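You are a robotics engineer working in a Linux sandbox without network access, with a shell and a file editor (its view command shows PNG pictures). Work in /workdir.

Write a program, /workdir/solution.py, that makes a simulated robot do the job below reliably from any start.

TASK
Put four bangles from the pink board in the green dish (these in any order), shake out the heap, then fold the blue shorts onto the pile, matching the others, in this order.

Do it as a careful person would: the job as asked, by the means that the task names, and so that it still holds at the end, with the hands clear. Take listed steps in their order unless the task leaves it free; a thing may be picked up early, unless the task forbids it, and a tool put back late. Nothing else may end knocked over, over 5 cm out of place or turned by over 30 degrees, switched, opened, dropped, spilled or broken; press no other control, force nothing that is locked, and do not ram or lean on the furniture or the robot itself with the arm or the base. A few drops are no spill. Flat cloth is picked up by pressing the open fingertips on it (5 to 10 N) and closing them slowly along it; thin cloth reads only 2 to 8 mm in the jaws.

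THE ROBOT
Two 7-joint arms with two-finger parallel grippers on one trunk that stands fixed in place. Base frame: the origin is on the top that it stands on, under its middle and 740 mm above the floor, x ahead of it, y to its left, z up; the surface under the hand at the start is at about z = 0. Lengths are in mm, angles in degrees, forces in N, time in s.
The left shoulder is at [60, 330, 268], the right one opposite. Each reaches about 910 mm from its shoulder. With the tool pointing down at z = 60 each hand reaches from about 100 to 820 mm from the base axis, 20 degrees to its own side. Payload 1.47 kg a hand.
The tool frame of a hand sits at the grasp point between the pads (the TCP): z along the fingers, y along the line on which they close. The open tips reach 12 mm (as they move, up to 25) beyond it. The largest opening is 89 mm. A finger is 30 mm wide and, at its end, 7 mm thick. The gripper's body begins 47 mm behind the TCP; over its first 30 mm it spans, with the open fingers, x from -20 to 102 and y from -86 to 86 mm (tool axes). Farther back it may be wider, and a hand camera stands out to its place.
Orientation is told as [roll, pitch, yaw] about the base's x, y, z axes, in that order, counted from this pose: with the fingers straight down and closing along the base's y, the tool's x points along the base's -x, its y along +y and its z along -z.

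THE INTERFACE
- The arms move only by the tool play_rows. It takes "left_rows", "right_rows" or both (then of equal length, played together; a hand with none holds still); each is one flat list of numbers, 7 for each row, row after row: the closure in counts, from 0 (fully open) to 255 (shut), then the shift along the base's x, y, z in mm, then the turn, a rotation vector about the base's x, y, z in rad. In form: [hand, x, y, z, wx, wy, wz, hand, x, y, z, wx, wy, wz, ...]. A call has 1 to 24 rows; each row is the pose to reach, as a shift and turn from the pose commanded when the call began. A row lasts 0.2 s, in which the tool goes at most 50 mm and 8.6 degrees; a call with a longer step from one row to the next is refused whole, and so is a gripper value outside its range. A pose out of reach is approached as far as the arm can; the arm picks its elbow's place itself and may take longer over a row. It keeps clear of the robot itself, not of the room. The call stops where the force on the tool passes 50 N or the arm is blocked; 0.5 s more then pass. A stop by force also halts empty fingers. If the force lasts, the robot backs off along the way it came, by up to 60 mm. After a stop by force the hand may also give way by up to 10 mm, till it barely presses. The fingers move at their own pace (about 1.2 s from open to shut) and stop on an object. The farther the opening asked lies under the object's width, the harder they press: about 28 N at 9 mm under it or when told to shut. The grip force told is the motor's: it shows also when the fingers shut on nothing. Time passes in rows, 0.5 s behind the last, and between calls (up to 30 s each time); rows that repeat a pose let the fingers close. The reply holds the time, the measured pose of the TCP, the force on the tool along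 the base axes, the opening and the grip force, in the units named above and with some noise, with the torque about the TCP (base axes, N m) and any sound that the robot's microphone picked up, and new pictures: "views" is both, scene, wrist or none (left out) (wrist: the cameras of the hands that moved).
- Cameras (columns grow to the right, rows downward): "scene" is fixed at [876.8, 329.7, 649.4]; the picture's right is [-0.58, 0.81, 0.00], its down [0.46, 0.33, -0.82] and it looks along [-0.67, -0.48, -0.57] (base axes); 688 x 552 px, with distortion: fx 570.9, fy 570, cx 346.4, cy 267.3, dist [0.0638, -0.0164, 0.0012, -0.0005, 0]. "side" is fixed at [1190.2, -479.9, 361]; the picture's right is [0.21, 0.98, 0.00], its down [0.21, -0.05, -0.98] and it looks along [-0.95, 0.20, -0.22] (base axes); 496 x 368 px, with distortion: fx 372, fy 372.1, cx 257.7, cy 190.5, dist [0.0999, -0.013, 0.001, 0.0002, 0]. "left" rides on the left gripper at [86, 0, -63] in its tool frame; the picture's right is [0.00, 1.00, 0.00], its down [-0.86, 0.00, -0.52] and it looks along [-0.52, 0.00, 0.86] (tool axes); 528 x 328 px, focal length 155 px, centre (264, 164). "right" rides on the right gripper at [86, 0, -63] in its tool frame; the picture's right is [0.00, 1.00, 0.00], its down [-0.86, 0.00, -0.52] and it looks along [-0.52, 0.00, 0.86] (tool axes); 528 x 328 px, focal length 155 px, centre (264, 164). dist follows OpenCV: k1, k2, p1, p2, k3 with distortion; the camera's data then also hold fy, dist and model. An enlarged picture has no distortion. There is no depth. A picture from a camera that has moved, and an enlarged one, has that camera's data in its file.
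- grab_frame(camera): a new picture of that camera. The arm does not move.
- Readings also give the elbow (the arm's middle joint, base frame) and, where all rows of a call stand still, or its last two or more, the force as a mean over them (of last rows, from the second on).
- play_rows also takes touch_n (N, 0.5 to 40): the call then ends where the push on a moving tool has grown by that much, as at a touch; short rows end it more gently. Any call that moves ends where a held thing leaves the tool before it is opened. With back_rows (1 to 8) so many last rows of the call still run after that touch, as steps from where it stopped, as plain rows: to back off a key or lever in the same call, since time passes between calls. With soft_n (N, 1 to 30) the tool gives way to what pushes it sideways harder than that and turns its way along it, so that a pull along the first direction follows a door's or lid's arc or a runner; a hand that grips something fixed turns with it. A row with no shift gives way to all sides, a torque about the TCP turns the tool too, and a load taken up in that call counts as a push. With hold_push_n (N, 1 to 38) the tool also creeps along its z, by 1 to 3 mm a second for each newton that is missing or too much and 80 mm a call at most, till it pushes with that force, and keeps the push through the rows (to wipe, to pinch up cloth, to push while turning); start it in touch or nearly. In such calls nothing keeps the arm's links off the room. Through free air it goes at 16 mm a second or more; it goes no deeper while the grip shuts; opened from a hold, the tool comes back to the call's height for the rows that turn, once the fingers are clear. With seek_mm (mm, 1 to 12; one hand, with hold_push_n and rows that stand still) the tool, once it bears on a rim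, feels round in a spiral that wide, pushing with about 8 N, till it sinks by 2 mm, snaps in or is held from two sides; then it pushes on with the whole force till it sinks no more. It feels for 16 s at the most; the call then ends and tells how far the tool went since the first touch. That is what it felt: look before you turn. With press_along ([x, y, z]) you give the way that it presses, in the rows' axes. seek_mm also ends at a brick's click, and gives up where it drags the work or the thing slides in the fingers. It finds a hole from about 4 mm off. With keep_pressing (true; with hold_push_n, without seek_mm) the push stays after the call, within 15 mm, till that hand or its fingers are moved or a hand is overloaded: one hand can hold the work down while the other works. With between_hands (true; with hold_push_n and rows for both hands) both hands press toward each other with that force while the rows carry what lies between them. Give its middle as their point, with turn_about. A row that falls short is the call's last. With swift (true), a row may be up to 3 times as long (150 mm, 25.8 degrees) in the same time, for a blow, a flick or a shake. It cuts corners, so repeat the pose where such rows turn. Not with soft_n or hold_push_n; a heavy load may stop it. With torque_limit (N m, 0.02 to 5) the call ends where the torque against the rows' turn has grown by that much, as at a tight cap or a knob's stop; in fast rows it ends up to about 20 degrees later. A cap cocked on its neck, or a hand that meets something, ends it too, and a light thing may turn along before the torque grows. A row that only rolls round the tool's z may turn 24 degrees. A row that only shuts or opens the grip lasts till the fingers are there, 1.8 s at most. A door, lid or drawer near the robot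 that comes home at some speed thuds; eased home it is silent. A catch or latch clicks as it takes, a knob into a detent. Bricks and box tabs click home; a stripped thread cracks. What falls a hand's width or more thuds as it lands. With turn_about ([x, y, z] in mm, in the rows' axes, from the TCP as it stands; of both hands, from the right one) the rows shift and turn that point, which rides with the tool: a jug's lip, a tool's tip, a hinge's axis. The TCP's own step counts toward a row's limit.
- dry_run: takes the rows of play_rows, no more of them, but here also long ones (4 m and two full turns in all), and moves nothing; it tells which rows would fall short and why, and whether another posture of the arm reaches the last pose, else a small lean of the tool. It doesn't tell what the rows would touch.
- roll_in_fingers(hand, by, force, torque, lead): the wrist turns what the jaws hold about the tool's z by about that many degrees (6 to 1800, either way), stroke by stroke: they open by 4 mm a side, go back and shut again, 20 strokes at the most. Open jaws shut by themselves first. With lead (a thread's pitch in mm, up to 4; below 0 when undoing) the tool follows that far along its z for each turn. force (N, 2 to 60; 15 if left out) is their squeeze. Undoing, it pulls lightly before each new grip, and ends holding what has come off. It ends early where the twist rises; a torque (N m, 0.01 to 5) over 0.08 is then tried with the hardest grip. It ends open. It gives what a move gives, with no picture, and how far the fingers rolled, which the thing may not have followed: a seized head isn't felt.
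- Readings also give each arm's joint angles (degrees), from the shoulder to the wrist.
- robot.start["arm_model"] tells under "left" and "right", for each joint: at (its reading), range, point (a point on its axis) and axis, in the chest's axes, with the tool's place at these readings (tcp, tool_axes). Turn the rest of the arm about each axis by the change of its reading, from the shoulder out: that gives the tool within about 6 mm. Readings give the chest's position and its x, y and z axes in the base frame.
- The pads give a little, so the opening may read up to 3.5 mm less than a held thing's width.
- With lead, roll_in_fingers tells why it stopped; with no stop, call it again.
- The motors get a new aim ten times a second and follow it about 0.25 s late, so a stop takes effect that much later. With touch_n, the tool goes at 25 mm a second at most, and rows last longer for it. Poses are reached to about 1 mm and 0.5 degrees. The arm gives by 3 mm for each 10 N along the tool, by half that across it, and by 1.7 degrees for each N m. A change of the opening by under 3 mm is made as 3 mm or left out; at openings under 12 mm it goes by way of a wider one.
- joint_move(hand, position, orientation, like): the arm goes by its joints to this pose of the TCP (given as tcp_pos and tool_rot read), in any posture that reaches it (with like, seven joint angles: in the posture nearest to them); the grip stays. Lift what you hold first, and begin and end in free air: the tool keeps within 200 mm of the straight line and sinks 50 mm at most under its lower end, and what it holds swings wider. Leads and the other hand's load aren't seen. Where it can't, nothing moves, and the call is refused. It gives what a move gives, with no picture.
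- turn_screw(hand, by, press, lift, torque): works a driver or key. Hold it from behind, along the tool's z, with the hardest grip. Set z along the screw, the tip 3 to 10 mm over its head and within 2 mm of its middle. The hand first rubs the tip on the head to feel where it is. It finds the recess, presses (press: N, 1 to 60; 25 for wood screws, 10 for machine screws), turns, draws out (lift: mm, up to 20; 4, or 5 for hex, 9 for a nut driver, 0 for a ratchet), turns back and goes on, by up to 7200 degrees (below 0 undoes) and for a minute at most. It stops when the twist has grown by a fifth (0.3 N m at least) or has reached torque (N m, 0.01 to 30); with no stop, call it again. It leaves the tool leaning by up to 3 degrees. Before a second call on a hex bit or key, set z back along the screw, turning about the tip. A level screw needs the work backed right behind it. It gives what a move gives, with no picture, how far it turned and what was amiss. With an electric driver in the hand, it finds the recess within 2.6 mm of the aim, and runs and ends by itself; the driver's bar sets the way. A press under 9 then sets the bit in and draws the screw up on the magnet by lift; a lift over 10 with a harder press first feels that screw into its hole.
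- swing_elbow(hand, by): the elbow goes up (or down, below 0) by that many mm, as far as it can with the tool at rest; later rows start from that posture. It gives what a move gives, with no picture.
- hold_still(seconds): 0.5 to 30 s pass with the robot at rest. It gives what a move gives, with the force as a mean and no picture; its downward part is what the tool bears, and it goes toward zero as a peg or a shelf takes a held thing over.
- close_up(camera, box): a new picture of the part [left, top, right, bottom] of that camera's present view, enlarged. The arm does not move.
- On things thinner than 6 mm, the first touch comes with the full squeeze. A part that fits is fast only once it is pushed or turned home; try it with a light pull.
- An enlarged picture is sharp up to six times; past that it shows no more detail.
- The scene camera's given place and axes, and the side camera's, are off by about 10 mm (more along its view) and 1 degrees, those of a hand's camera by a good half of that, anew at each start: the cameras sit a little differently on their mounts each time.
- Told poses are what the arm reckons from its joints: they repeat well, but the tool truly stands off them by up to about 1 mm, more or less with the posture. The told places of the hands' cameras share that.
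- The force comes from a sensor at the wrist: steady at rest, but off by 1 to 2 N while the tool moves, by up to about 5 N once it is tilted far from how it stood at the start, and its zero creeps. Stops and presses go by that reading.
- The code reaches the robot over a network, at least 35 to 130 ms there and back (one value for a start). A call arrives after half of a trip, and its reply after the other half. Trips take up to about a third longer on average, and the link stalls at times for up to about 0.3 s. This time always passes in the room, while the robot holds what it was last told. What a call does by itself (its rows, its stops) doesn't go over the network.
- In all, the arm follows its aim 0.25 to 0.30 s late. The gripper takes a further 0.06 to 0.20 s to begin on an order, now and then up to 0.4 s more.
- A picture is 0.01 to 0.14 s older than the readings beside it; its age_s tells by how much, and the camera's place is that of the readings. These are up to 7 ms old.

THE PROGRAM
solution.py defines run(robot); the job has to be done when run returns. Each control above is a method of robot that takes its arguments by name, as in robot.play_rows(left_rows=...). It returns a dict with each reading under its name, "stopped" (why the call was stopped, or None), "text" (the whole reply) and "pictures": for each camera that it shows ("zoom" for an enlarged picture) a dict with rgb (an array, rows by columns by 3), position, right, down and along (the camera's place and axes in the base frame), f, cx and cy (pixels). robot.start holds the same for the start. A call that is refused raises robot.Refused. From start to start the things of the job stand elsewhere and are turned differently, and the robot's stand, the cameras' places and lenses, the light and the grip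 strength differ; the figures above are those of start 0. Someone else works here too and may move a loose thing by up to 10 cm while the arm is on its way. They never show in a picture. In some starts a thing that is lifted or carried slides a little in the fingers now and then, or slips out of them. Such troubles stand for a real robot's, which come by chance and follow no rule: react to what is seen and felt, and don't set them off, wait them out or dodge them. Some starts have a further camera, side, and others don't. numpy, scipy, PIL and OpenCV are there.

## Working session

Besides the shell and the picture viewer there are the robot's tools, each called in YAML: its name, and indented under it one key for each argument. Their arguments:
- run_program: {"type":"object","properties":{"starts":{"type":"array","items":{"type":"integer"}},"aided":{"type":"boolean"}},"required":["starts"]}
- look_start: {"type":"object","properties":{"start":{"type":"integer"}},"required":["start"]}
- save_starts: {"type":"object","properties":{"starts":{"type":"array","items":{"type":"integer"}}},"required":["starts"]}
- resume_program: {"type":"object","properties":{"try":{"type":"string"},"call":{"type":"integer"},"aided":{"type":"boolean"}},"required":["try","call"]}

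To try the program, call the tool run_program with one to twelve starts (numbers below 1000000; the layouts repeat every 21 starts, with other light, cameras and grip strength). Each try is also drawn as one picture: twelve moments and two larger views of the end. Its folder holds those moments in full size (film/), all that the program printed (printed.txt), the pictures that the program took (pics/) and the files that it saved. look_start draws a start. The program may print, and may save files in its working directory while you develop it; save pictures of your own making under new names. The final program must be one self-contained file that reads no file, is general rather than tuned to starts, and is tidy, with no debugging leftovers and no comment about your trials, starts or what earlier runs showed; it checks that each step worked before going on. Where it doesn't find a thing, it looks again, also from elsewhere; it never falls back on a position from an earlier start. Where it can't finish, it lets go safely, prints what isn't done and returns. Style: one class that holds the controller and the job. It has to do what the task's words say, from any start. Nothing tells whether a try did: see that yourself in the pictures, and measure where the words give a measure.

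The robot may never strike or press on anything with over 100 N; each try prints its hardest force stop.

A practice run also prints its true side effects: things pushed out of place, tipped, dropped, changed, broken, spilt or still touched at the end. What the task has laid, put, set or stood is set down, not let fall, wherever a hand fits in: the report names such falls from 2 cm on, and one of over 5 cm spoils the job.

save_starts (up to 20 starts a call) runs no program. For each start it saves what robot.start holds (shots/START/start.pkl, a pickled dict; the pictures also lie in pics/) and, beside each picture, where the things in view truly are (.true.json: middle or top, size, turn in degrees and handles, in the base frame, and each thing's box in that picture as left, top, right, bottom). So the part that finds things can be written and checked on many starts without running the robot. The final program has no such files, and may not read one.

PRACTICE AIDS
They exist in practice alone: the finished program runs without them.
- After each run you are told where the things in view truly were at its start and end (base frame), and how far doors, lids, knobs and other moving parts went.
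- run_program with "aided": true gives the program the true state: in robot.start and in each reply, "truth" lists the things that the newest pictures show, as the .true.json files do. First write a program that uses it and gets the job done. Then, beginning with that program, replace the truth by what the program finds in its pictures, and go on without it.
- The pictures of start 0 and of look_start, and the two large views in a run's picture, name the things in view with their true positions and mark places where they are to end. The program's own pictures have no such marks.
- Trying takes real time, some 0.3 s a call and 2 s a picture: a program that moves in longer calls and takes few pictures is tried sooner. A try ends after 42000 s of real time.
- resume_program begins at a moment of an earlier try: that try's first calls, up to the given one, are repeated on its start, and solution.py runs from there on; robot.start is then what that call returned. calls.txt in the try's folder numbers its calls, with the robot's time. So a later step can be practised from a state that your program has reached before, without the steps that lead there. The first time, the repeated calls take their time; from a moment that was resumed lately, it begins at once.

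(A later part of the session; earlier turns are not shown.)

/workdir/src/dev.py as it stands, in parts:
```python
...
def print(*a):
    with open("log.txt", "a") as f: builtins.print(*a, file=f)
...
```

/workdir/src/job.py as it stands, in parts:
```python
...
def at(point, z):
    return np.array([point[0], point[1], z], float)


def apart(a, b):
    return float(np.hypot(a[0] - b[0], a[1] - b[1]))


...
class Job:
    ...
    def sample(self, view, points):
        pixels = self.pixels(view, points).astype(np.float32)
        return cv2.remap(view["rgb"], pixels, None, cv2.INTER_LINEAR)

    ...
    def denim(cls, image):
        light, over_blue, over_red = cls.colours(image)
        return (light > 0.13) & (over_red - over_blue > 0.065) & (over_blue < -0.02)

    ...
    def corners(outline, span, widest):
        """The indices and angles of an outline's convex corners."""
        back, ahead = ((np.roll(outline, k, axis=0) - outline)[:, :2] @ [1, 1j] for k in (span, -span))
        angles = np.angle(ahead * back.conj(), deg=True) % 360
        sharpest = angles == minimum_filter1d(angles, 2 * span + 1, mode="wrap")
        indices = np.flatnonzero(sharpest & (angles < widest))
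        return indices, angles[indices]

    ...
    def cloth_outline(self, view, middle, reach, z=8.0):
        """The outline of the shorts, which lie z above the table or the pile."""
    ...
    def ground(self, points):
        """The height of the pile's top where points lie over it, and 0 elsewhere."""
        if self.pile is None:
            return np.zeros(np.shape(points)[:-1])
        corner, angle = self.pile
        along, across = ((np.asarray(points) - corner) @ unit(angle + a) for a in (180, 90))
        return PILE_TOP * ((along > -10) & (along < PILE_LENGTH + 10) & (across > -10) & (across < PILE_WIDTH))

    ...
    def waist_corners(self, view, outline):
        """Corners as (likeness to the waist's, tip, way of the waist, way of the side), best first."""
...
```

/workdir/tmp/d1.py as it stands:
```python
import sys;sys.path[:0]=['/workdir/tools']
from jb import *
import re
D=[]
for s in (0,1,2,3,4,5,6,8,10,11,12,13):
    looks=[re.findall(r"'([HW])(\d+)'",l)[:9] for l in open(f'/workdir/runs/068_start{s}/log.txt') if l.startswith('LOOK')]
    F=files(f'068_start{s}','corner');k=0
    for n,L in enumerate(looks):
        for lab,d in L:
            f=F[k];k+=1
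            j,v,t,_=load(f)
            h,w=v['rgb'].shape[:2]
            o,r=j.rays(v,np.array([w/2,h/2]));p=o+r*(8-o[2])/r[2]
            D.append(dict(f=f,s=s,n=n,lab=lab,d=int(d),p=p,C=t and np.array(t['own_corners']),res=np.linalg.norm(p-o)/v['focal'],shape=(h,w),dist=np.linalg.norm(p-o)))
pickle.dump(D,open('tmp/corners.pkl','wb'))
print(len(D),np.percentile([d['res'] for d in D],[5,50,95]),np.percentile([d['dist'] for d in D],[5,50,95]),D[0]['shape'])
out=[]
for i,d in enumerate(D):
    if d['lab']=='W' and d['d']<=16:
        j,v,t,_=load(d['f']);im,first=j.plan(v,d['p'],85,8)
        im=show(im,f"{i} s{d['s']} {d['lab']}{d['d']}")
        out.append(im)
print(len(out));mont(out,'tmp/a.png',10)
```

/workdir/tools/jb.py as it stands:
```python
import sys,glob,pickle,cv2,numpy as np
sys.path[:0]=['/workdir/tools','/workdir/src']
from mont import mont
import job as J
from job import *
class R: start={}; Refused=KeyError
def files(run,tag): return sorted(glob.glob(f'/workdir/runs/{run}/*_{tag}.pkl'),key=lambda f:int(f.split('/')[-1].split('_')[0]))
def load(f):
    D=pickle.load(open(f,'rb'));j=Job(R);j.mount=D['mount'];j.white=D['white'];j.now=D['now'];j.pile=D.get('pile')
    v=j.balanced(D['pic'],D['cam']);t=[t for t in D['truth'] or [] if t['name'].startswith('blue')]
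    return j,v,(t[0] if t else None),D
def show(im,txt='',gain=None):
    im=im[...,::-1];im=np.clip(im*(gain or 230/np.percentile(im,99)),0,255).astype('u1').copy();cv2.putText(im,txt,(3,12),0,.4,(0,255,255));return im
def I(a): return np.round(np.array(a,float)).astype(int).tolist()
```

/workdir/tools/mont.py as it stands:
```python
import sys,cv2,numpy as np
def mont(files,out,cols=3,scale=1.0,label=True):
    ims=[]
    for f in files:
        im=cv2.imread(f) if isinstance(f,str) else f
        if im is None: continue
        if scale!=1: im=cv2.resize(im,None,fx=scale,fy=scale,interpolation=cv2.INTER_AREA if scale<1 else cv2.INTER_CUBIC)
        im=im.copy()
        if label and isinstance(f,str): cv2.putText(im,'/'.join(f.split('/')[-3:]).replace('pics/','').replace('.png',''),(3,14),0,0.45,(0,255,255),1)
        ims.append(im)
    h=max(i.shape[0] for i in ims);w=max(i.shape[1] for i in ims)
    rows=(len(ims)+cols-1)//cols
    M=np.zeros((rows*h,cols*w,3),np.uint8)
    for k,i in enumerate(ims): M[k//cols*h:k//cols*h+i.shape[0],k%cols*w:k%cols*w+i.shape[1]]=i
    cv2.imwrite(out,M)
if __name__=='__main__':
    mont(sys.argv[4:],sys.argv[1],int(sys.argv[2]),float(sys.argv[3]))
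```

View /workdir/tmp/a.png

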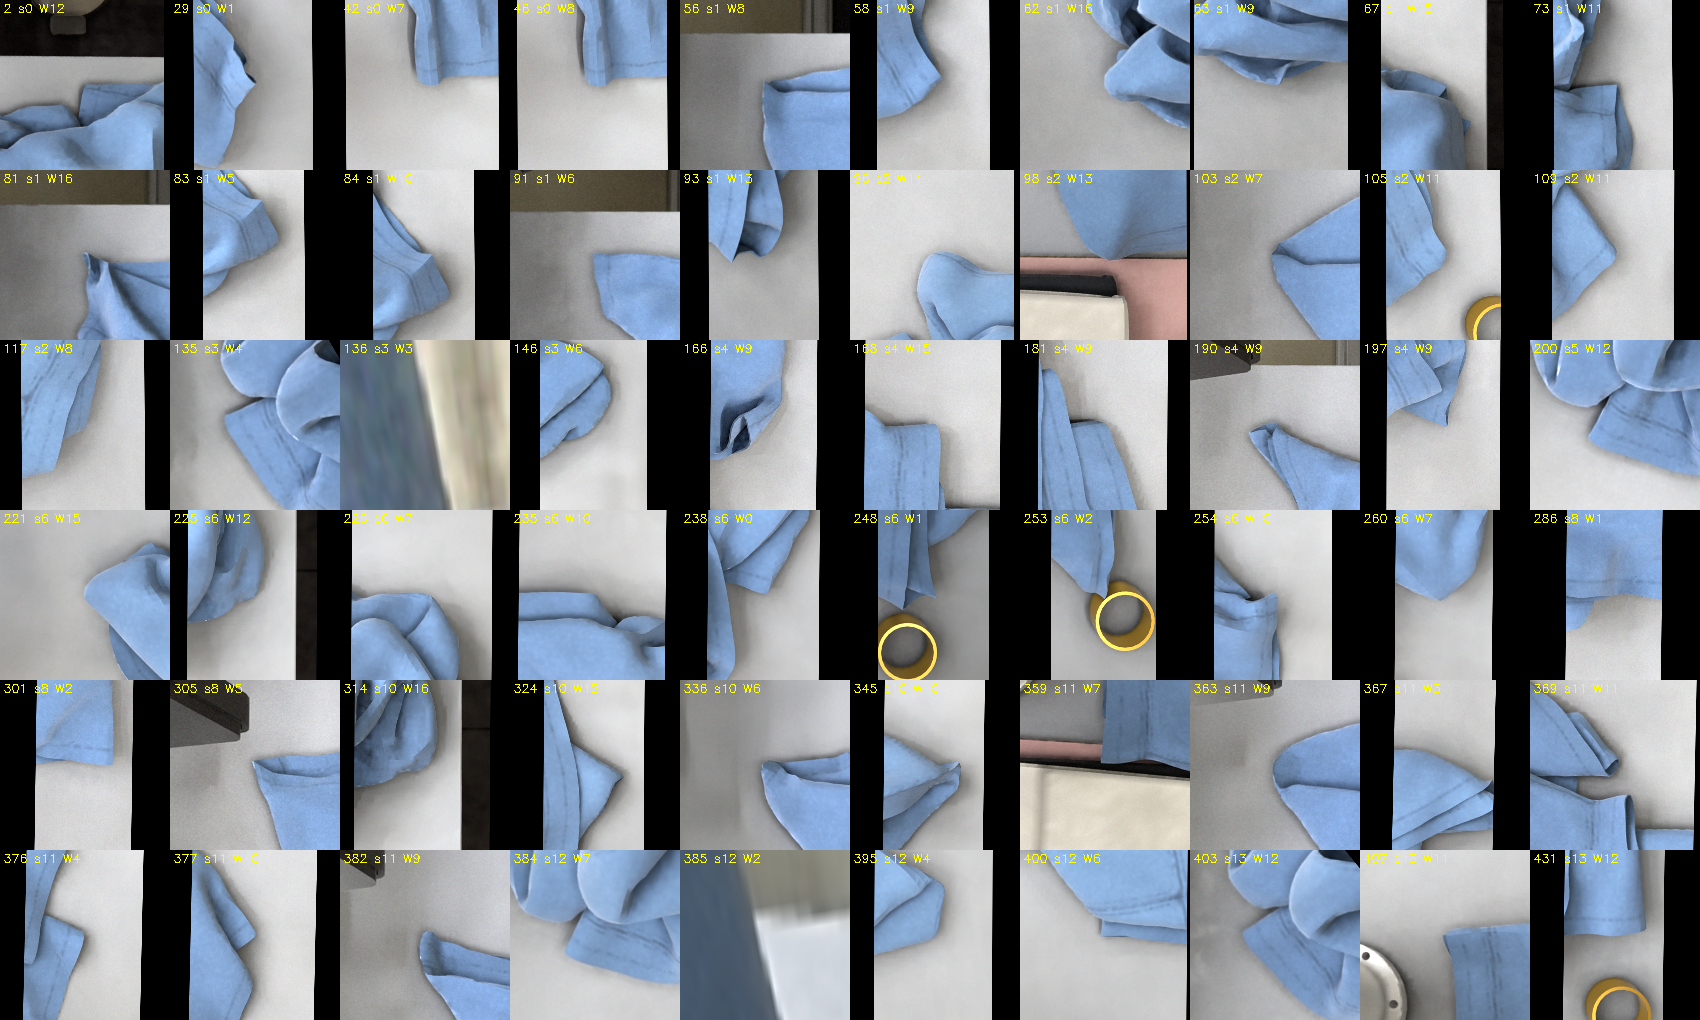

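```bash
cd /workdir; grep -h "flat own" runs/068_start{3,5,12}/log.txt | cut -c1-150; cat > tmp/d2.py <<'E'
import sys;sys.path[:0]=['/workdir/tools']
from jb import *
import re
D=pickle.load(open('tmp/corners.pkl','rb'))
for s in (0,1,2,3,4,5,6,8,10,11,12,13):
    L=open(f'/workdir/runs/068_start{s}/log.txt').read().split('\nLOOK')[1:]
    prev=None
    for n,txt in enumerate(L):
        T=[d for d in D if d['s']==s and d['n']==n];C=[d['C'] for d in T if d['C'] is not None][0]
        m=re.search(r'shut #\d+ t=\d+ \| r p\[(-?\d+), (-?\d+), (-?\d+)\] f\[.*?\] g([\d.]+)',txt);p=np.array(m.groups()[:3],float)
        dd=[apart(p,c) for c in C];k=int(np.argmin(dd));lg=np.array([-20,-745])
        print(s,n,'prev',prev,'| from letgo H,H,W,W',I([apart(c,lg) for c in C]),'| tips',[f"{d['lab']}{d['d']}@{apart(d['p'],lg):.0f}" for d in T if apart(d['p'],lg)>330],'| pick','HHWW'[k]+str(int(dd[k])),'g',m.group(4),'LOST' if 'left the tool' in txt else '')
        prev='HHWW'[k]+str(int(dd[k]))
E
python3 tmp/d2.py
```

```text
   flat own [[625, -533, 26], [604, -129, 13], [172, -144, 21], [166, -499, 4]] neck [165, -319, 2] open 0.83 top 39.0 box [[633, -537, 14], [609, -85
   flat own [[632, -502, 7], [640, -66, -24], [181, -147, 29], [171, -500, 8]] neck [174, -320, 2] open 0.85 top 35.0 box [[640, -550, 5], [634, -54, 
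   flat own [[618, -561, 30], [628, -129, 15], [207, -142, 68], [168, -487, 10]] neck [183, -307, 2] open 0.83 top 74.0 box [[627, -566, 20], [630, -9
0 0 prev None | from letgo H,H,W,W [135, 252, 270, 147] | tips [] | pick W60 g 7.6 LOST
0 1 prev W60 | from letgo H,H,W,W [174, 277, 129, 212] | tips ['H121@352', 'H93@412', 'W28@394', 'W117@362'] | pick W333 g 3.2 
0 2 prev W333 | from letgo H,H,W,W [454, 528, 442, 535] | tips ['W54@550', 'W24@635'] | pick H33 g 6.4 
0 3 prev H33 | from letgo H,H,W,W [270, 476, 216, 19] | tips ['H71@494', 'H173@404', 'H73@499'] | pick H139 g 9.9 
0 4 prev H139 | from letgo H,H,W,W [515, 89, 343, 388] | tips ['H23@518'] | pick H83 g 3.9 
0 5 prev H83 | from letgo H,H,W,W [21, 476, 661, 365] | tips ['W175@367', 'H70@459', 'W1@440'] | pick H83 g 6.0 
0 6 prev H83 | from letgo H,H,W,W [364, 257, 170, 412] | tips ['W19@524'] | pick W104 g 6.4 
0 7 prev W104 | from letgo H,H,W,W [325, 533, 333, 89] | tips ['H15@434', 'H160@500', 'H238@623'] | pick H208 g 6.0 
0 8 prev H208 | from letgo H,H,W,W [567, 22, 439, 608] | tips ['W33@538', 'W7@503'] | pick W37 g 2.1 
0 9 prev W37 | from letgo H,H,W,W [395, 633, 317, 9] | tips ['W33@641', 'W8@503'] | pick H21 g 0.0 
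1 0 prev None | from letgo H,H,W,W [195, 308, 316, 163] | tips [] | pick H59 g 7.0 
1 1 prev H59 | from letgo H,H,W,W [205, 316, 157, 232] | tips ['W166@408', 'H145@369'] | pick W288 g 4.8 
1 2 prev W288 | from letgo H,H,W,W [155, 421, 326, 144] | tips ['H126@543', 'H10@481', 'W9@520', 'H46@379'] | pick H163 g 5.9 LOST
1 3 prev H163 | from letgo H,H,W,W [380, 115, 288, 513] | tips ['W16@527', 'W9@626', 'W34@718', 'W62@668', 'H102@647'] | pick W192 g 3.7 
1 4 prev W192 | from letgo H,H,W,W [598, 476, 670, 712] | tips ['W15@627', 'W44@418', 'H55@518', 'H84@529', 'W11@441'] | pick H70 g 6.7 
1 5 prev H70 | from letgo H,H,W,W [387, 482, 340, 52] | tips ['H8@393', 'W133@352', 'H1@498', 'H137@548', 'H73@505'] | pick H135 g 7.0 
1 6 prev H135 | from letgo H,H,W,W [513, 54, 435, 499] | tips ['W5@535'] | pick W20 g 5.2 
1 7 prev W20 | from letgo H,H,W,W [102, 385, 546, 312] | tips ['W10@509', 'H47@459'] | pick W114 g 4.1 
1 8 prev W114 | from letgo H,H,W,W [561, 416, 39, 243] | tips ['H4@565', 'W35@423', 'W98@626', 'W13@646'] | pick H63 g 3.7 
2 0 prev None | from letgo H,H,W,W [246, 335, 318, 138] | tips ['W14@416'] | pick W494 g 7.6 
2 1 prev W494 | from letgo H,H,W,W [475, 520, 501, 609] | tips ['W48@422', 'W13@613'] | pick H45 g 6.5 
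2 2 prev H45 | from letgo H,H,W,W [282, 380, 239, 33] | tips ['H136@497', 'W53@520'] | pick H208 g 7.6 
2 3 prev H208 | from letgo H,H,W,W [432, 131, 303, 530] | tips ['W11@537', 'H124@334', 'H8@533', 'W11@530'] | pick W191 g 4.3 
2 4 prev W191 | from letgo H,H,W,W [442, 510, 323, 24] | tips ['H158@448', 'W94@412'] | pick H93 g 5.9 
2 5 prev H93 | from letgo H,H,W,W [286, 121, 358, 363] | tips ['W124@446', 'W8@446', 'H47@402', 'H146@410'] | pick W55 g 4.3 
2 6 prev W55 | from letgo H,H,W,W [364, 333, 222, 112] | tips ['H97@378', 'W92@357', 'W195@454', 'H124@554'] | pick H168 g 1.3 LOST
2 7 prev H168 | from letgo H,H,W,W [75, 542, 487, 374] | tips ['H75@474', 'W30@452', 'W188@475', 'H196@515'] | pick W15 g 5.6 
3 0 prev None | from letgo H,H,W,W [137, 221, 210, 39] | tips ['W3@489', 'H7@396', 'H182@408', 'W292@669'] | pick W740 g 7.3 
3 1 prev W740 | from letgo H,H,W,W [969, 948, 861, 828] | tips ['W54@827', 'H124@860', 'H124@971', 'H31@986'] | pick W708 g 3.5 
3 2 prev W708 | from letgo H,H,W,W [969, 948, 861, 828] | tips ['H130@743', 'W6@437', 'W58@415'] | pick W594 g 3.3 
4 0 prev None | from letgo H,H,W,W [67, 184, 214, 147] | tips [] | pick W29 g 6.3 
4 1 prev W29 | from letgo H,H,W,W [105, 224, 35, 167] | tips [] | pick H370 g 5.6 
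4 2 prev H370 | from letgo H,H,W,W [292, 576, 219, 18] | tips ['H2@563', 'W29@476', 'W133@650', 'W9@640', 'W215@557'] | pick H206 g 4.5 
4 3 prev H206 | from letgo H,H,W,W [606, 28, 435, 625] | tips ['W15@443', 'H112@403', 'W22@549'] | pick W123 g 3.1 
4 4 prev W123 | from letgo H,H,W,W [345, 637, 312, 12] | tips ['W24@514', 'H40@569', 'H17@580', 'H14@582', 'W132@594', 'W63@578', 'W9@441', 'W95@380'] | pick H176 g 8.4 
4 5 prev H176 | from letgo H,H,W,W [582, 106, 331, 557] | tips ['H14@340', 'W92@616', 'H9@623'] | pick W43 g 5.9 
4 6 prev W43 | from letgo H,H,W,W [10, 515, 622, 340] | tips ['H208@536', 'H134@416'] | pick W124 g 7.7 
4 7 prev W124 | from letgo H,H,W,W [459, 175, 211, 355] | tips ['H194@516', 'H9@496', 'W9@551', 'H22@399'] | pick W174 g 4.9 
5 0 prev None | from letgo H,H,W,W [133, 241, 252, 106] | tips ['H5@488', 'H187@394', 'W285@409'] | pick W799 g 3.5 
5 1 prev W799 | from letgo H,H,W,W [1001, 998, 882, 868] | tips ['W127@707', 'W149@885', 'H159@999', 'H38@1035', 'H45@771'] | pick W631 g 8.2 LOST
5 2 prev W631 | from letgo H,H,W,W [370, 341, 93, 198] | tips ['W41@448', 'W126@399', 'W33@373'] | pick H214 g 6.2 
6 0 prev None | from letgo H,H,W,W [95, 176, 170, 42] | tips ['W84@447', 'W51@439', 'W15@426', 'W33@622', 'W143@669', 'H69@691'] | pick W512 g 2.9 
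6 1 prev W512 | from letgo H,H,W,W [512, 555, 509, 659] | tips ['W12@685', 'W7@548', 'H119@375'] | pick H33 g 6.8 
6 2 prev H33 | from letgo H,H,W,W [397, 475, 378, 20] | tips ['H132@513', 'W20@553', 'W124@510'] | pick H96 g 1.3 
6 3 prev H96 | from letgo H,H,W,W [510, 107, 290, 287] | tips ['H54@423', 'W10@348', 'H132@591', 'W0@580', 'W185@525'] | pick H149 g 4.0 
6 4 prev H149 | from letgo H,H,W,W [60, 548, 595, 413] | tips ['W33@414', 'H46@610'] | pick W10 g 4.0 
6 5 prev W10 | from letgo H,H,W,W [591, 340, 6, 214] | tips ['H30@455', 'W19@355', 'H70@616', 'W1@630', 'H215@607'] | pick H25 g 7.6 
6 6 prev H25 | from letgo H,H,W,W [34, 617, 620, 435] | tips ['W22@434', 'W2@620', 'W10@470'] | pick W39 g 9.2 
6 7 prev W39 | from letgo H,H,W,W [607, 420, 16, 285] | tips ['W109@568', 'H35@607', 'W7@618', 'W64@543', 'H211@458'] | pick H112 g 7.2 
8 0 prev None | from letgo H,H,W,W [116, 194, 182, 26] | tips [] | pick W84 g 9.2 
8 1 prev W84 | from letgo H,H,W,W [86, 226, 16, 117] | tips [] | pick W476 g 3.2 
8 2 prev W476 | from letgo H,H,W,W [300, 580, 229, 25] | tips ['H162@559', 'H29@473', 'H131@461'] | pick H101 g 6.0 
8 3 prev H101 | from letgo H,H,W,W [640, 44, 417, 590] | tips ['W57@609', 'H182@507', 'W56@347'] | pick W102 g 2.4 
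8 4 prev W102 | from letgo H,H,W,W [322, 599, 294, 37] | tips ['H20@604', 'H47@350', 'W153@500', 'W1@631', 'W63@548'] | pick H148 g 2.8 
8 5 prev H148 | from letgo H,H,W,W [672, 34, 290, 598] | tips ['H78@566', 'W34@553', 'W24@519', 'W83@458', 'H162@426'] | pick W102 g 15.2 
8 6 prev W102 | from letgo H,H,W,W [82, 561, 447, 424] | tips ['H140@368', 'H102@383', 'W2@531', 'W96@487'] | pick H71 g 3.2 
8 7 prev H71 | from letgo H,H,W,W [545, 89, 229, 371] | tips ['W160@496', 'H233@615'] | pick H98 g 4.4 
10 0 prev None | from letgo H,H,W,W [210, 289, 266, 89] | tips ['W18@461', 'W75@437', 'H141@634', 'H57@665'] | pick W527 g 6.0 
10 1 prev W527 | from letgo H,H,W,W [532, 584, 508, 620] | tips ['W16@693', 'H39@585', 'H199@531'] | pick H67 g 2.7 
10 2 prev H67 | from letgo H,H,W,W [256, 558, 225, 21] | tips ['H18@506', 'W71@428', 'H82@560', 'H89@593', 'W60@554'] | pick H199 g 6.8 
10 3 prev H199 | from letgo H,H,W,W [487, 48, 394, 571] | tips ['W12@535', 'H66@442', 'W35@482'] | pick W46 g 2.0 
10 4 prev W46 | from letgo H,H,W,W [440, 605, 303, 19] | tips ['H17@463', 'H115@533', 'W120@579'] | pick H85 g 7.1 
10 5 prev H85 | from letgo H,H,W,W [508, 19, 349, 646] | tips ['H88@569', 'W28@522', 'H43@526'] | pick H123 g 6.8 
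10 6 prev H123 | from letgo H,H,W,W [72, 271, 505, 431] | tips ['W28@427', 'H79@421', 'H98@442', 'H116@454'] | pick W38 g 4.4 
10 7 prev W38 | from letgo H,H,W,W [406, 418, 20, 280] | tips ['H152@472', 'W10@464'] | pick H122 g 5.6 
10 8 prev H122 | from letgo H,H,W,W [148, 552, 444, 269] | tips ['H16@563', 'W111@632', 'W18@625'] | pick H103 g 4.8 
11 0 prev None | from letgo H,H,W,W [255, 324, 295, 126] | tips ['W60@487', 'H90@392', 'H251@411'] | pick W657 g 3.6 
11 1 prev W657 | from letgo H,H,W,W [848, 881, 567, 546] | tips ['H145@395', 'W7@577', 'W41@609', 'H43@806', 'H64@641', 'W37@488', 'H70@497'] | pick H406 g 4.1 
11 2 prev H406 | from letgo H,H,W,W [586, 130, 290, 483] | tips ['H119@542', 'W3@523'] | pick W149 g 6.7 
11 3 prev W149 | from letgo H,H,W,W [586, 130, 290, 483] | tips ['H42@588'] | pick W21 g 3.1 
11 4 prev W21 | from letgo H,H,W,W [104, 495, 585, 429] | tips ['H222@487', 'H152@520', 'W4@490'] | pick W143 g 9.1 
11 5 prev W143 | from letgo H,H,W,W [485, 383, 21, 326] | tips ['W10@420', 'H11@393', 'H102@475'] | pick H7 g 3.6 
12 0 prev None | from letgo H,H,W,W [190, 301, 304, 143] | tips ['W2@488', 'H9@394', 'H177@409', 'W298@551'] | pick W671 g 6.1 
12 1 prev W671 | from letgo H,H,W,W [848, 850, 747, 703] | tips ['W63@707', 'H103@746', 'H82@857', 'H11@900'] | pick W570 g 6.8 
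12 2 prev W570 | from letgo H,H,W,W [848, 850, 747, 703] | tips ['H9@666', 'W4@452', 'W126@439', 'W151@345', 'W6@374', 'H123@467'] | pick W626 g 2.7 
13 0 prev None | from letgo H,H,W,W [103, 221, 242, 139] | tips ['H119@487', 'H235@394'] | pick W534 g 6.0 
13 1 prev W534 | from letgo H,H,W,W [503, 547, 507, 556] | tips ['W21@412', 'W11@390', 'H111@562', 'H37@792', 'W48@630', 'W89@514', 'H40@528'] | pick H18 g 10.8 
13 2 prev H18 | from letgo H,H,W,W [486, 130, 284, 517] | tips ['H143@544', 'H231@505'] | pick H103 g 6.4 
13 3 prev H103 | from letgo H,H,W,W [129, 453, 534, 287] | tips ['W95@388', 'H9@504', 'H132@522', 'H50@349'] | pick H135 g 3.2 
13 4 prev H135 | from letgo H,H,W,W [129, 453, 534, 287] | tips ['H17@612', 'W97@461', 'W37@444', 'H228@563'] | pick W149 g 7.6 
13 5 prev W149 | from letgo H,H,W,W [18, 640, 595, 447] | tips ['H7@621', 'W12@634', 'H153@539', 'H162@463'] | pick H50 g 6.9 
```

```bash
cd /workdir; sed -i "s|F=files(f'068_start{s}','corner');k=0|F=[f for f in files(f'068_start{s}','corner') if f.split('/')[-1].count('_')==1];k=0;assert len(F)==sum(map(len,looks))|" tmp/d1.py; python3 tmp/d1.py; python3 tmp/d2.py | cut -c1-190
```

```text
434 [0.51054606 0.56840174 0.5812934 ] [445.80832862 559.63199775 610.16497628] (328, 528)
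60
0 0 prev None | from letgo H,H,W,W [174, 277, 129, 212] | tips ['H146@352'] | pick W18 g 7.6 LOST
0 1 prev W18 | from letgo H,H,W,W [454, 528, 442, 535] | tips ['H121@412', 'H80@394', 'H93@362', 'W28@550', 'W117@635'] | pick W2 g 3.2 
0 2 prev W2 | from letgo H,H,W,W [270, 476, 216, 19] | tips ['H151@494'] | pick H78 g 6.4 
0 3 prev H78 | from letgo H,H,W,W [515, 89, 343, 388] | tips ['W59@404', 'H71@499'] | pick H18 g 9.9 
0 4 prev H18 | from letgo H,H,W,W [21, 476, 661, 365] | tips ['W158@518', 'W43@367'] | pick H122 g 3.9 
0 5 prev H122 | from letgo H,H,W,W [364, 257, 170, 412] | tips ['W103@459', 'W29@440'] | pick W82 g 6.0 
0 6 prev W82 | from letgo H,H,W,W [325, 533, 333, 89] | tips ['H14@524', 'W101@434'] | pick H30 g 6.4 
0 7 prev H30 | from letgo H,H,W,W [567, 22, 439, 608] | tips ['W149@500', 'W20@623', 'H160@538'] | pick W12 g 6.0 
0 8 prev W12 | from letgo H,H,W,W [395, 633, 317, 9] | tips ['H233@503', 'H14@641'] | pick H21 g 2.1 
0 9 prev H21 | from letgo H,H,W,W [395, 642, 317, 9] | tips ['H238@503', 'H6@638'] | pick H29 g 0.0 
1 0 prev None | from letgo H,H,W,W [205, 316, 157, 232] | tips ['H151@408', 'H83@369'] | pick H85 g 7.0 
1 1 prev H85 | from letgo H,H,W,W [155, 421, 326, 144] | tips ['H145@543'] | pick H121 g 4.8 
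1 2 prev H121 | from letgo H,H,W,W [380, 115, 288, 513] | tips ['W111@481', 'W8@520', 'H10@379'] | pick W20 g 5.9 LOST
1 3 prev W20 | from letgo H,H,W,W [598, 476, 670, 712] | tips ['H81@527', 'H28@626', 'W16@718', 'W9@668', 'W34@647', 'W62@627', 'H102@418'] | pick W23 g 3.7 
1 4 prev W23 | from letgo H,H,W,W [387, 482, 340, 52] | tips ['H55@518', 'H53@529', 'H55@441', 'H84@393', 'W11@352'] | pick H33 g 6.7 
1 5 prev H33 | from letgo H,H,W,W [513, 54, 435, 499] | tips ['W133@498', 'W52@548', 'H1@505'] | pick W34 g 7.0 
1 6 prev W34 | from letgo H,H,W,W [102, 385, 546, 312] | tips ['W16@535', 'W47@509'] | pick W35 g 5.2 
1 7 prev W35 | from letgo H,H,W,W [561, 416, 39, 243] | tips ['H143@459', 'H7@565', 'H47@423'] | pick H20 g 4.1 
1 8 prev H20 | from letgo H,H,W,W [24, 469, 641, 463] | tips ['W35@626', 'W6@646', 'W98@612', 'W13@466'] | pick W19 g 3.7 
2 0 prev None | from letgo H,H,W,W [475, 520, 501, 609] | tips ['H112@416', 'H80@422', 'W14@613'] | pick W12 g 7.6 
2 1 prev W12 | from letgo H,H,W,W [282, 380, 239, 33] | tips ['H136@497'] | pick H110 g 6.5 
2 2 prev H110 | from letgo H,H,W,W [432, 131, 303, 530] | tips ['W84@520', 'W7@537', 'W53@334'] | pick W20 g 7.6 
2 3 prev W20 | from letgo H,H,W,W [442, 510, 323, 24] | tips ['H124@533', 'H28@530', 'H8@448'] | pick H104 g 4.3 
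2 4 prev H104 | from letgo H,H,W,W [286, 121, 358, 363] | tips ['W71@412', 'W83@446', 'W94@446'] | pick W57 g 5.9 
2 5 prev W57 | from letgo H,H,W,W [364, 333, 222, 112] | tips ['H50@402', 'H52@410', 'H47@378', 'H146@357'] | pick H28 g 4.3 
2 6 prev H28 | from letgo H,H,W,W [75, 542, 487, 374] | tips ['W92@454', 'H13@554', 'W195@474'] | pick H16 g 1.3 LOST
2 7 prev H16 | from letgo H,H,W,W [63, 447, 488, 374] | tips ['H79@452', 'H28@475', 'W30@515', 'W188@452'] | pick W12 g 5.6 
3 0 prev None | from letgo H,H,W,W [969, 948, 861, 828] | tips ['W164@669', 'W4@827', 'W3@860', 'H7@971', 'H182@986', 'W292@743'] | pick W119 g 7.3 
3 1 prev W119 | from letgo H,H,W,W [334, 296, 112, 260] | tips ['H124@437', 'H124@415'] | pick H105 g 3.5 
3 2 prev H105 | from letgo H,H,W,W [130, 560, 481, 231] | tips ['W6@484', 'W58@515', 'H4@560', 'H148@466'] | pick H22 g 3.3 
4 0 prev None | from letgo H,H,W,W [105, 224, 35, 167] | tips [] | pick W18 g 6.3 
4 1 prev W18 | from letgo H,H,W,W [292, 576, 219, 18] | tips ['H18@563', 'H209@476'] | pick H27 g 5.6 
4 2 prev H27 | from letgo H,H,W,W [606, 28, 435, 625] | tips ['W29@650', 'H38@640', 'W133@557', 'W9@443'] | pick W4 g 4.5 
4 3 prev W4 | from letgo H,H,W,W [345, 637, 312, 12] | tips ['W96@403', 'H93@549', 'H112@514'] | pick H109 g 3.1 
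4 4 prev H109 | from letgo H,H,W,W [582, 106, 331, 557] | tips ['W24@569', 'W28@580', 'H40@582', 'H17@594', 'H14@578', 'W132@441', 'W63@380', 'W9@340'] | pick H13 g 8.4 
4 5 prev H13 | from letgo H,H,W,W [10, 515, 622, 340] | tips ['H178@616', 'H108@623', 'W92@536'] | pick H151 g 5.9 
4 6 prev H151 | from letgo H,H,W,W [459, 175, 211, 355] | tips ['W63@416', 'H76@516', 'H134@496'] | pick H57 g 7.7 
4 7 prev H57 | from letgo H,H,W,W [184, 543, 507, 248] | tips ['H9@551', 'W166@399'] | pick H16 g 4.9 
5 0 prev None | from letgo H,H,W,W [1001, 998, 882, 868] | tips ['W163@707', 'W12@885', 'H5@999', 'H187@1035', 'W285@771'] | pick W120 g 3.5 
5 1 prev W120 | from letgo H,H,W,W [370, 341, 93, 198] | tips ['H159@448', 'H38@399', 'H45@373'] | pick H134 g 8.2 LOST
5 2 prev H134 | from letgo H,H,W,W [578, 355, 310, 517] | tips ['W126@470', 'W33@544', 'H16@569', 'H146@502'] | pick H45 g 6.2 
6 0 prev None | from letgo H,H,W,W [512, 555, 509, 659] | tips ['H115@447', 'H79@439', 'W84@426', 'W51@622', 'W15@669', 'W33@691', 'W143@685', 'H69@548'] | pick W14 g 2.9 
6 1 prev W14 | from letgo H,H,W,W [397, 475, 378, 20] | tips ['W7@375', 'H49@513', 'H119@553'] | pick H102 g 6.8 
6 2 prev H102 | from letgo H,H,W,W [510, 107, 290, 287] | tips ['H58@510', 'H110@423', 'W124@348'] | pick H18 g 1.3 
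6 3 prev H18 | from letgo H,H,W,W [60, 548, 595, 413] | tips ['W10@591', 'H32@580', 'H132@525', 'W0@414'] | pick W35 g 4.0 
6 4 prev W35 | from letgo H,H,W,W [591, 340, 6, 214] | tips ['H37@610', 'H151@455', 'H46@355'] | pick H33 g 4.0 
6 5 prev H33 | from letgo H,H,W,W [34, 617, 620, 435] | tips ['W19@616', 'W17@630', 'H70@607', 'W1@434'] | pick W18 g 7.6 
6 6 prev W18 | from letgo H,H,W,W [607, 420, 16, 285] | tips ['H28@620', 'H59@470'] | pick H19 g 9.2 
6 7 prev H19 | from letgo H,H,W,W [19, 569, 593, 453] | tips ['W49@568', 'W18@607', 'W109@618', 'H35@543', 'W7@458', 'W64@389'] | pick H104 g 7.2 
8 0 prev None | from letgo H,H,W,W [86, 226, 16, 117] | tips [] | pick W10 g 9.2 
8 1 prev W10 | from letgo H,H,W,W [300, 580, 229, 25] | tips ['H26@559', 'H182@473'] | pick H40 g 3.2 
8 2 prev H40 | from letgo H,H,W,W [640, 44, 417, 590] | tips ['W143@461', 'W21@609', 'H131@507'] | pick W5 g 6.0 
8 3 prev W5 | from letgo H,H,W,W [322, 599, 294, 37] | tips ['H182@347', 'H27@604', 'W56@350'] | pick H32 g 2.4 
8 4 prev H32 | from letgo H,H,W,W [672, 34, 290, 598] | tips ['W149@500', 'W42@631', 'W153@548'] | pick W22 g 2.8 
8 5 prev W22 | from letgo H,H,W,W [82, 561, 447, 424] | tips ['H137@566', 'H11@553', 'H78@519', 'W34@458', 'W24@426', 'W83@368'] | pick H123 g 15.2 
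8 6 prev H123 | from letgo H,H,W,W [545, 89, 229, 371] | tips ['W91@383', 'H9@531', 'H102@487'] | pick H30 g 3.2 
8 7 prev H30 | from letgo H,H,W,W [41, 668, 619, 392] | tips ['W156@496', 'W5@615', 'W160@514'] | pick W28 g 4.4 
10 0 prev None | from letgo H,H,W,W [532, 584, 508, 620] | tips ['H127@461', 'W73@437', 'W18@634', 'W75@665', 'H141@693', 'H57@585'] | pick W8 g 6.0 
10 1 prev W8 | from letgo H,H,W,W [256, 558, 225, 21] | tips ['H39@531', 'H53@506', 'H199@428'] | pick H47 g 2.7 
10 2 prev H47 | from letgo H,H,W,W [487, 48, 394, 571] | tips ['W71@560', 'W22@593', 'H82@554', 'H89@535', 'W60@442'] | pick W5 g 6.8 
10 3 prev W5 | from letgo H,H,W,W [440, 605, 303, 19] | tips ['H66@482', 'H23@463'] | pick H20 g 2.0 
10 4 prev H20 | from letgo H,H,W,W [508, 19, 349, 646] | tips ['H51@533', 'H75@579', 'H115@569', 'W120@522'] | pick H55 g 7.1 
10 5 prev H55 | from letgo H,H,W,W [72, 271, 505, 431] | tips ['W28@526', 'W6@427'] | pick W8 g 6.8 
10 6 prev W8 | from letgo H,H,W,W [406, 418, 20, 280] | tips ['H10@421', 'H57@442', 'H79@454', 'H98@472', 'H116@464'] | pick H80 g 4.4 
10 7 prev H80 | from letgo H,H,W,W [148, 552, 444, 269] | tips ['H11@563'] | pick H18 g 5.6 
10 8 prev H18 | from letgo H,H,W,W [596, 11, 441, 639] | tips ['W34@632', 'H29@625', 'W111@552', 'W18@448'] | pick W11 g 4.8 
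11 0 prev None | from letgo H,H,W,W [848, 881, 567, 546] | tips ['W159@395', 'W21@577', 'W60@609', 'H90@806', 'H251@641'] | pick H102 g 3.6 
11 1 prev H102 | from letgo H,H,W,W [586, 130, 290, 483] | tips ['W7@488', 'W41@497', 'H43@542', 'H64@523'] | pick H60 g 4.1 
11 2 prev H60 | from letgo H,H,W,W [104, 495, 585, 429] | tips ['W3@588', 'W131@487'] | pick W22 g 6.7 
11 3 prev W22 | from letgo H,H,W,W [485, 383, 21, 326] | tips ['H190@520', 'H12@490', 'H42@420'] | pick H170 g 3.1 
11 4 prev H170 | from letgo H,H,W,W [186, 393, 480, 357] | tips ['H152@393', 'W4@475'] | pick W26 g 9.1 
11 5 prev W26 | from letgo H,H,W,W [501, 416, 33, 335] | tips ['H167@444', 'H144@454', 'H11@513', 'H102@475', 'W9@339'] | pick H16 g 3.6 
12 0 prev None | from letgo H,H,W,W [848, 850, 747, 703] | tips ['W159@551', 'W7@707', 'W2@746', 'H9@857', 'H177@900', 'W298@666'] | pick W136 g 6.1 
12 1 prev W136 | from letgo H,H,W,W [357, 334, 128, 222] | tips ['H103@452', 'H82@439', 'H11@345'] | pick H77 g 6.8 
12 2 prev H77 | from letgo H,H,W,W [115, 591, 373, 326] | tips ['W4@374', 'W126@467', 'W151@470', 'H38@537', 'H63@516'] | pick H56 g 2.7 
13 0 prev None | from letgo H,H,W,W [841, 878, 565, 553] | tips ['W168@390', 'W12@562', 'H119@792', 'H235@630'] | pick H126 g 6.0 
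13 1 prev H126 | from letgo H,H,W,W [486, 130, 284, 517] | tips ['W21@514', 'W11@528', 'H111@544', 'H37@505'] | pick H92 g 10.8 
13 2 prev H92 | from letgo H,H,W,W [129, 453, 534, 287] | tips ['H90@388', 'H68@504', 'W20@522', 'W91@349'] | pick W36 g 6.4 
13 3 prev W36 | from letgo H,H,W,W [603, 395, 30, 261] | tips ['H9@612', 'H132@461', 'H50@444'] | pick H16 g 3.2 
13 4 prev H16 | from letgo H,H,W,W [18, 640, 595, 447] | tips ['W65@563', 'W36@621', 'H17@634', 'W97@539', 'W37@463'] | pick H31 g 7.6 
13 5 prev H31 | from letgo H,H,W,W [644, 17, 363, 609] | tips ['W12@605', 'H153@493'] | pick W17 g 6.9 
```

View /workdir/tmp/a.png

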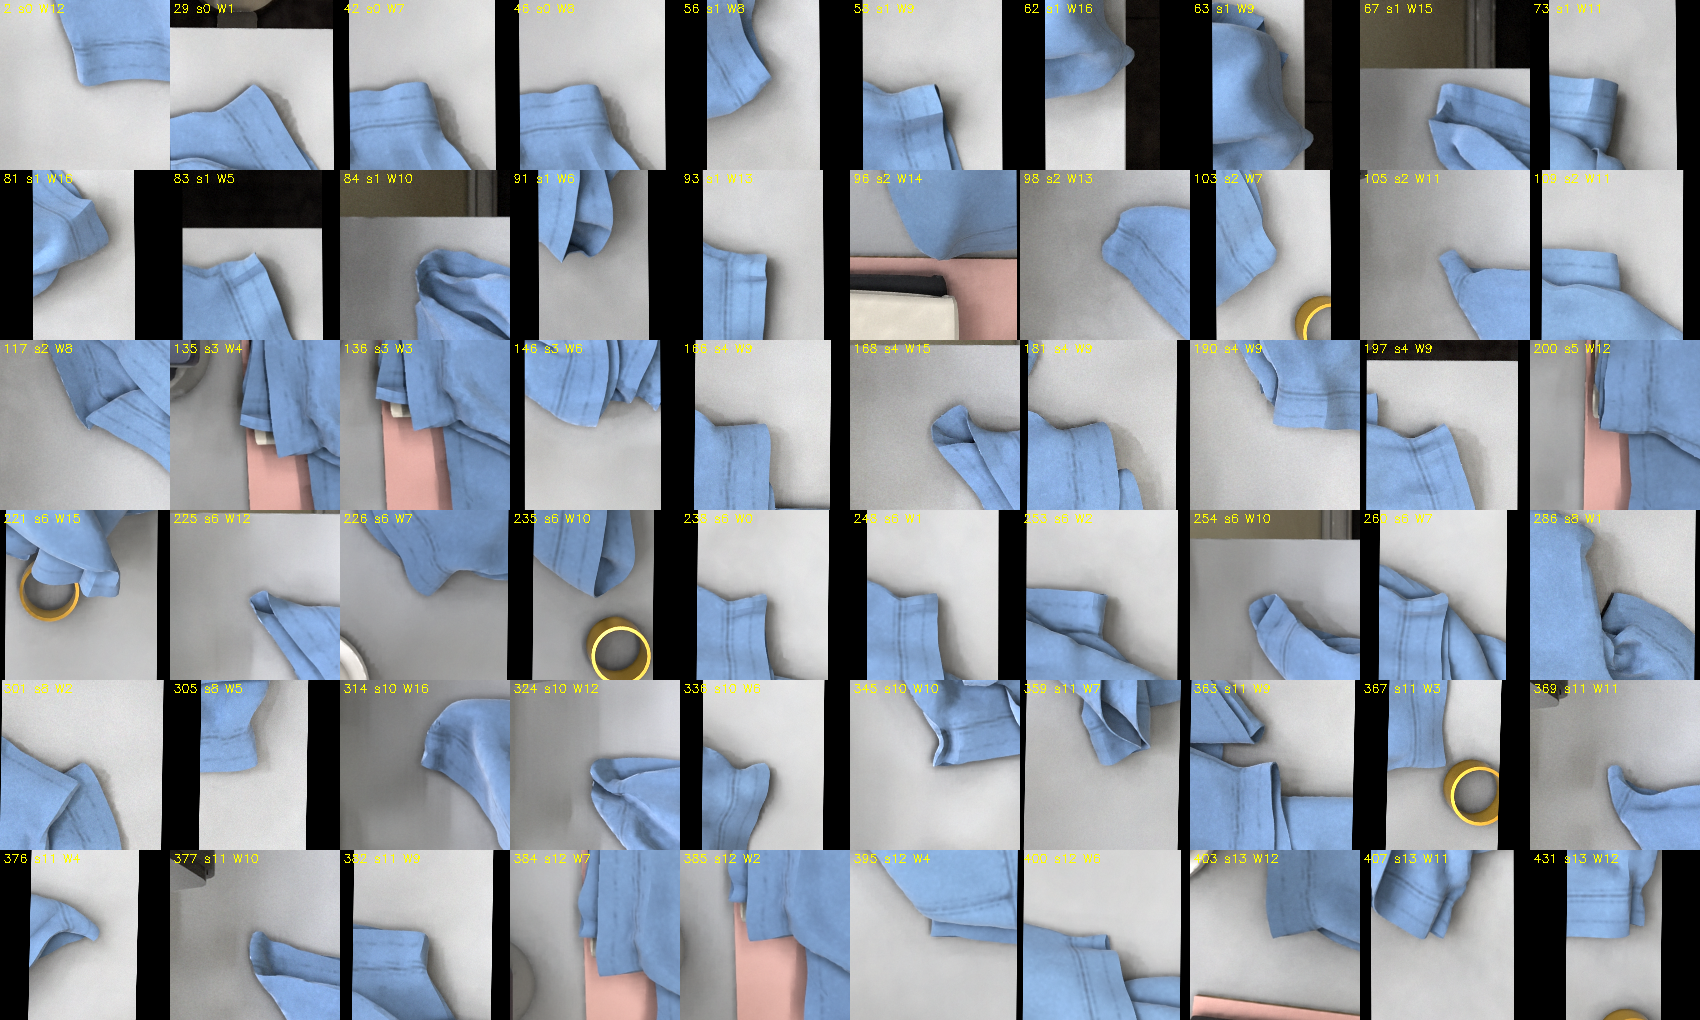

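```bash
cd /workdir; cat > tmp/d3.py <<'E'
import sys;sys.path[:0]=['/workdir/tools']
from jb import *
D=pickle.load(open('tmp/corners.pkl','rb'))
R_=[]
for i,d in enumerate(D):
    j,v,t,_=load(d['f'])
    o=j.cloth_outline(v,d['p'],110)
    if o is None: continue
    W=d['C'][2:] if d['C'] is not None else None
    best=None
    for lk,tip,al,inw in j.waist_corners(v,o):
        if apart(tip,d['p'])>30: continue
        s,tt=np.meshgrid(np.arange(10.,60.),np.arange(0.,60,.5))
        strip=j.sample(v,at(tip,8+j.ground(tip))+s[...,None]*al+tt[...,None]*inw)
        R_.append(dict(i=i,lk=lk,tip=tip,al=al,inw=inw,strip=strip,dw=min(apart(tip,w) for w in W) if W is not None else 999,lab=d['lab'],d=d['d']))
pickle.dump(R_,open('tmp/strips.pkl','wb'))
B={}
for r in R_:
    if r['i'] not in B or r['lk']>B[r['i']]['lk']: B[r['i']]=r
for th in (0.5,0.8,1.15,1.5):
    print(th,'W',sum(r['lk']>th and r['dw']<22 for r in B.values()),'near',sum(r['lk']>th and 22<=r['dw']<45 for r in B.values()),'other',sum(r['lk']>th and r['dw']>=45 for r in B.values()))
print(len(B),sum(r['dw']<22 for r in B.values()))
P=sorted([r for r in B.values() if r['dw']<22],key=lambda r:-r['lk'])[:45];N=sorted([r for r in B.values() if r['dw']>=45],key=lambda r:-r['lk'])[:45]
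def im(r):
    g=np.log(r['strip'].sum(2)+.05);g=np.clip((g-np.median(g))*400+150,0,255).astype('u1');g=cv2.cvtColor(cv2.resize(g,(100,120)),cv2.COLOR_GRAY2BGR);cv2.putText(g,f"{r['i']} {r['lk']:.1f}",(2,116),0,.35,(0,255,255));return g
mont([im(r) for r in P+N],'tmp/a.png',15)
E
python3 tmp/d3.py
```

```text
0.5 W 24 near 4 other 46
0.8 W 20 near 4 other 29
1.15 W 15 near 4 other 14
1.5 W 10 near 1 other 6
333 67
```

View /workdir/tmp/a.png

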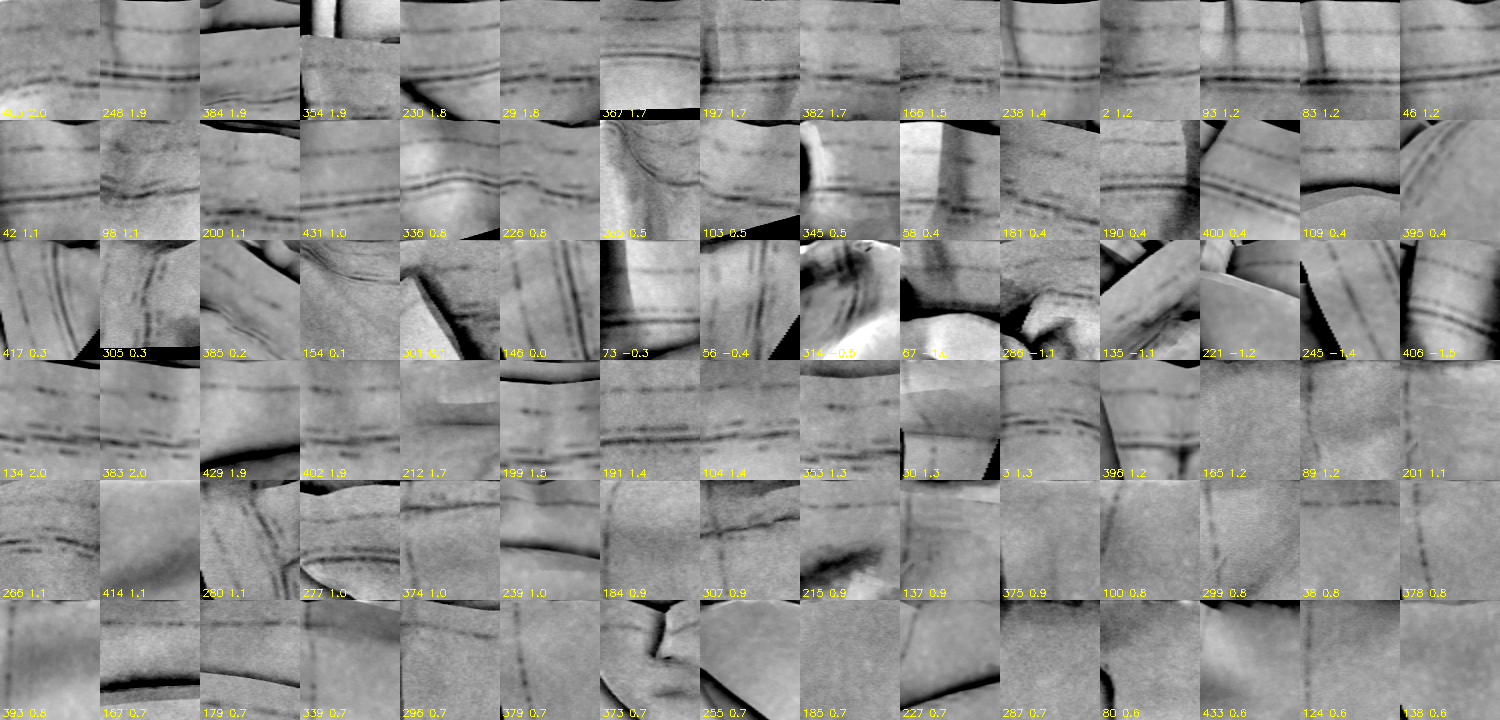

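```bash
cd /workdir; ls runs | cut -d_ -f1 | uniq -c | tail -22 | tr '\n' ' '; echo; for r in 048 049 050 051 053 054 055 056 057 058 059 060 061 063 064 068; do echo -n "$r: $(ls runs/${r}_*/*_pick_corner.pkl 2>/dev/null | wc -l)/$(ls runs/${r}_*/*_pick_up.pkl 2>/dev/null | wc -l)  "; done; echo
cat > tmp/d4.py <<'E'
import sys;sys.path[:0]=['/workdir/tools']
from jb import *
def stitches(j,view,tip,along,inward):
    s,t=np.meshgrid(np.arange(10.,58.),np.arange(2.,58.))
    best=(-1,0,0)
    for slope in np.arange(-.3,.31,.075):
        strip=j.sample(view,at(tip,8+j.ground(tip))+s[...,None]*along+(t+slope*(s-34))[...,None]*inward)
        light=np.log(cv2.blur(strip.sum(axis=2),(5,1))+.05);den=j.denim(strip)
        def ridge(L,w):
            d=np.minimum(np.roll(L,w,0),np.roll(L,-w,0))-L
            return np.where(np.roll(den,w,0)&np.roll(den,-w,0),np.clip(d,-.015,.04),-.015).mean(axis=1)
        one=ridge(cv2.blur(light,(1,2)),4);two=ridge(cv2.blur(light,(1,6)),7)
        for k in range(8,22):
            sc=min(one[k]/.008,two[k+19:k+25].max()/.018)
            if sc>best[0]: best=(sc,slope,k+2,one[k],two[k+19:k+25].max())
    return best
if __name__=='__main__':
    D=pickle.load(open('tmp/corners.pkl','rb'));S=pickle.load(open('tmp/strips.pkl','rb'));cache={}
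    for r in S:
        if r['i'] not in cache: cache={r['i']:load(D[r['i']]['f'])[:2]}
        j,v=cache[r['i']];r['st']=stitches(j,v,r['tip'],r['al'],r['inw'])
    pickle.dump(S,open('tmp/strips.pkl','wb'))
    B={}
    for r in S:
        if r['i'] not in B or r['st'][0]>B[r['i']]['st'][0]: B[r['i']]=r
    for th in (0,.2,.4,.6,.8,1,1.2):
        print(th,'W',sum(r['st'][0]>th and r['dw']<22 for r in B.values()),'near',sum(r['st'][0]>th and 22<=r['dw']<45 for r in B.values()),'other',sum(r['st'][0]>th and r['dw']>=45 for r in B.values()))
    P=sorted([r for r in B.values() if r['dw']<22],key=lambda r:-r['st'][0])[:45];N=sorted([r for r in B.values() if r['dw']>=22],key=lambda r:-r['st'][0])[:30]
    def im(r):
        j,v,_,_=load(D[r['i']]['f']);s,t=np.meshgrid(np.arange(-20.,80.),np.arange(-20.,80.))
        g=show(j.sample(v,at(r['tip'],8+j.ground(r['tip']))+s[...,None]*r['al']+t[...,None]*r['inw']),f"{r['st'][0]:.1f} {r['lk']:.1f} d{r['dw']:.0f}");return g
    mont([im(r) for r in P+N],'tmp/a.png',15)
E
python3 tmp/d4.py
```

```text
      1 048       1 049      12 050      12 051      12 052       1 054       1 055       1 056       1 057       1 058       1 059       1 060       1 061      12 062      12 063      10 064       1 065      12 066       1 067      12 068       2 069       4 070 
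048: 0/0  049: 0/0  050: 40/0  051: 24/0  053: 0/0  054: 0/0  055: 0/0  056: 0/0  057: 0/0  058: 0/0  059: 0/0  060: 0/0  061: 0/0  063: 86/509  064: 14/81  068: 24/36  
0 W 61 near 22 other 123
0.2 W 55 near 21 other 86
0.4 W 51 near 18 other 65
0.6 W 48 near 16 other 47
0.8 W 43 near 15 other 39
1 W 40 near 11 other 34
1.2 W 36 near 10 other 28
```

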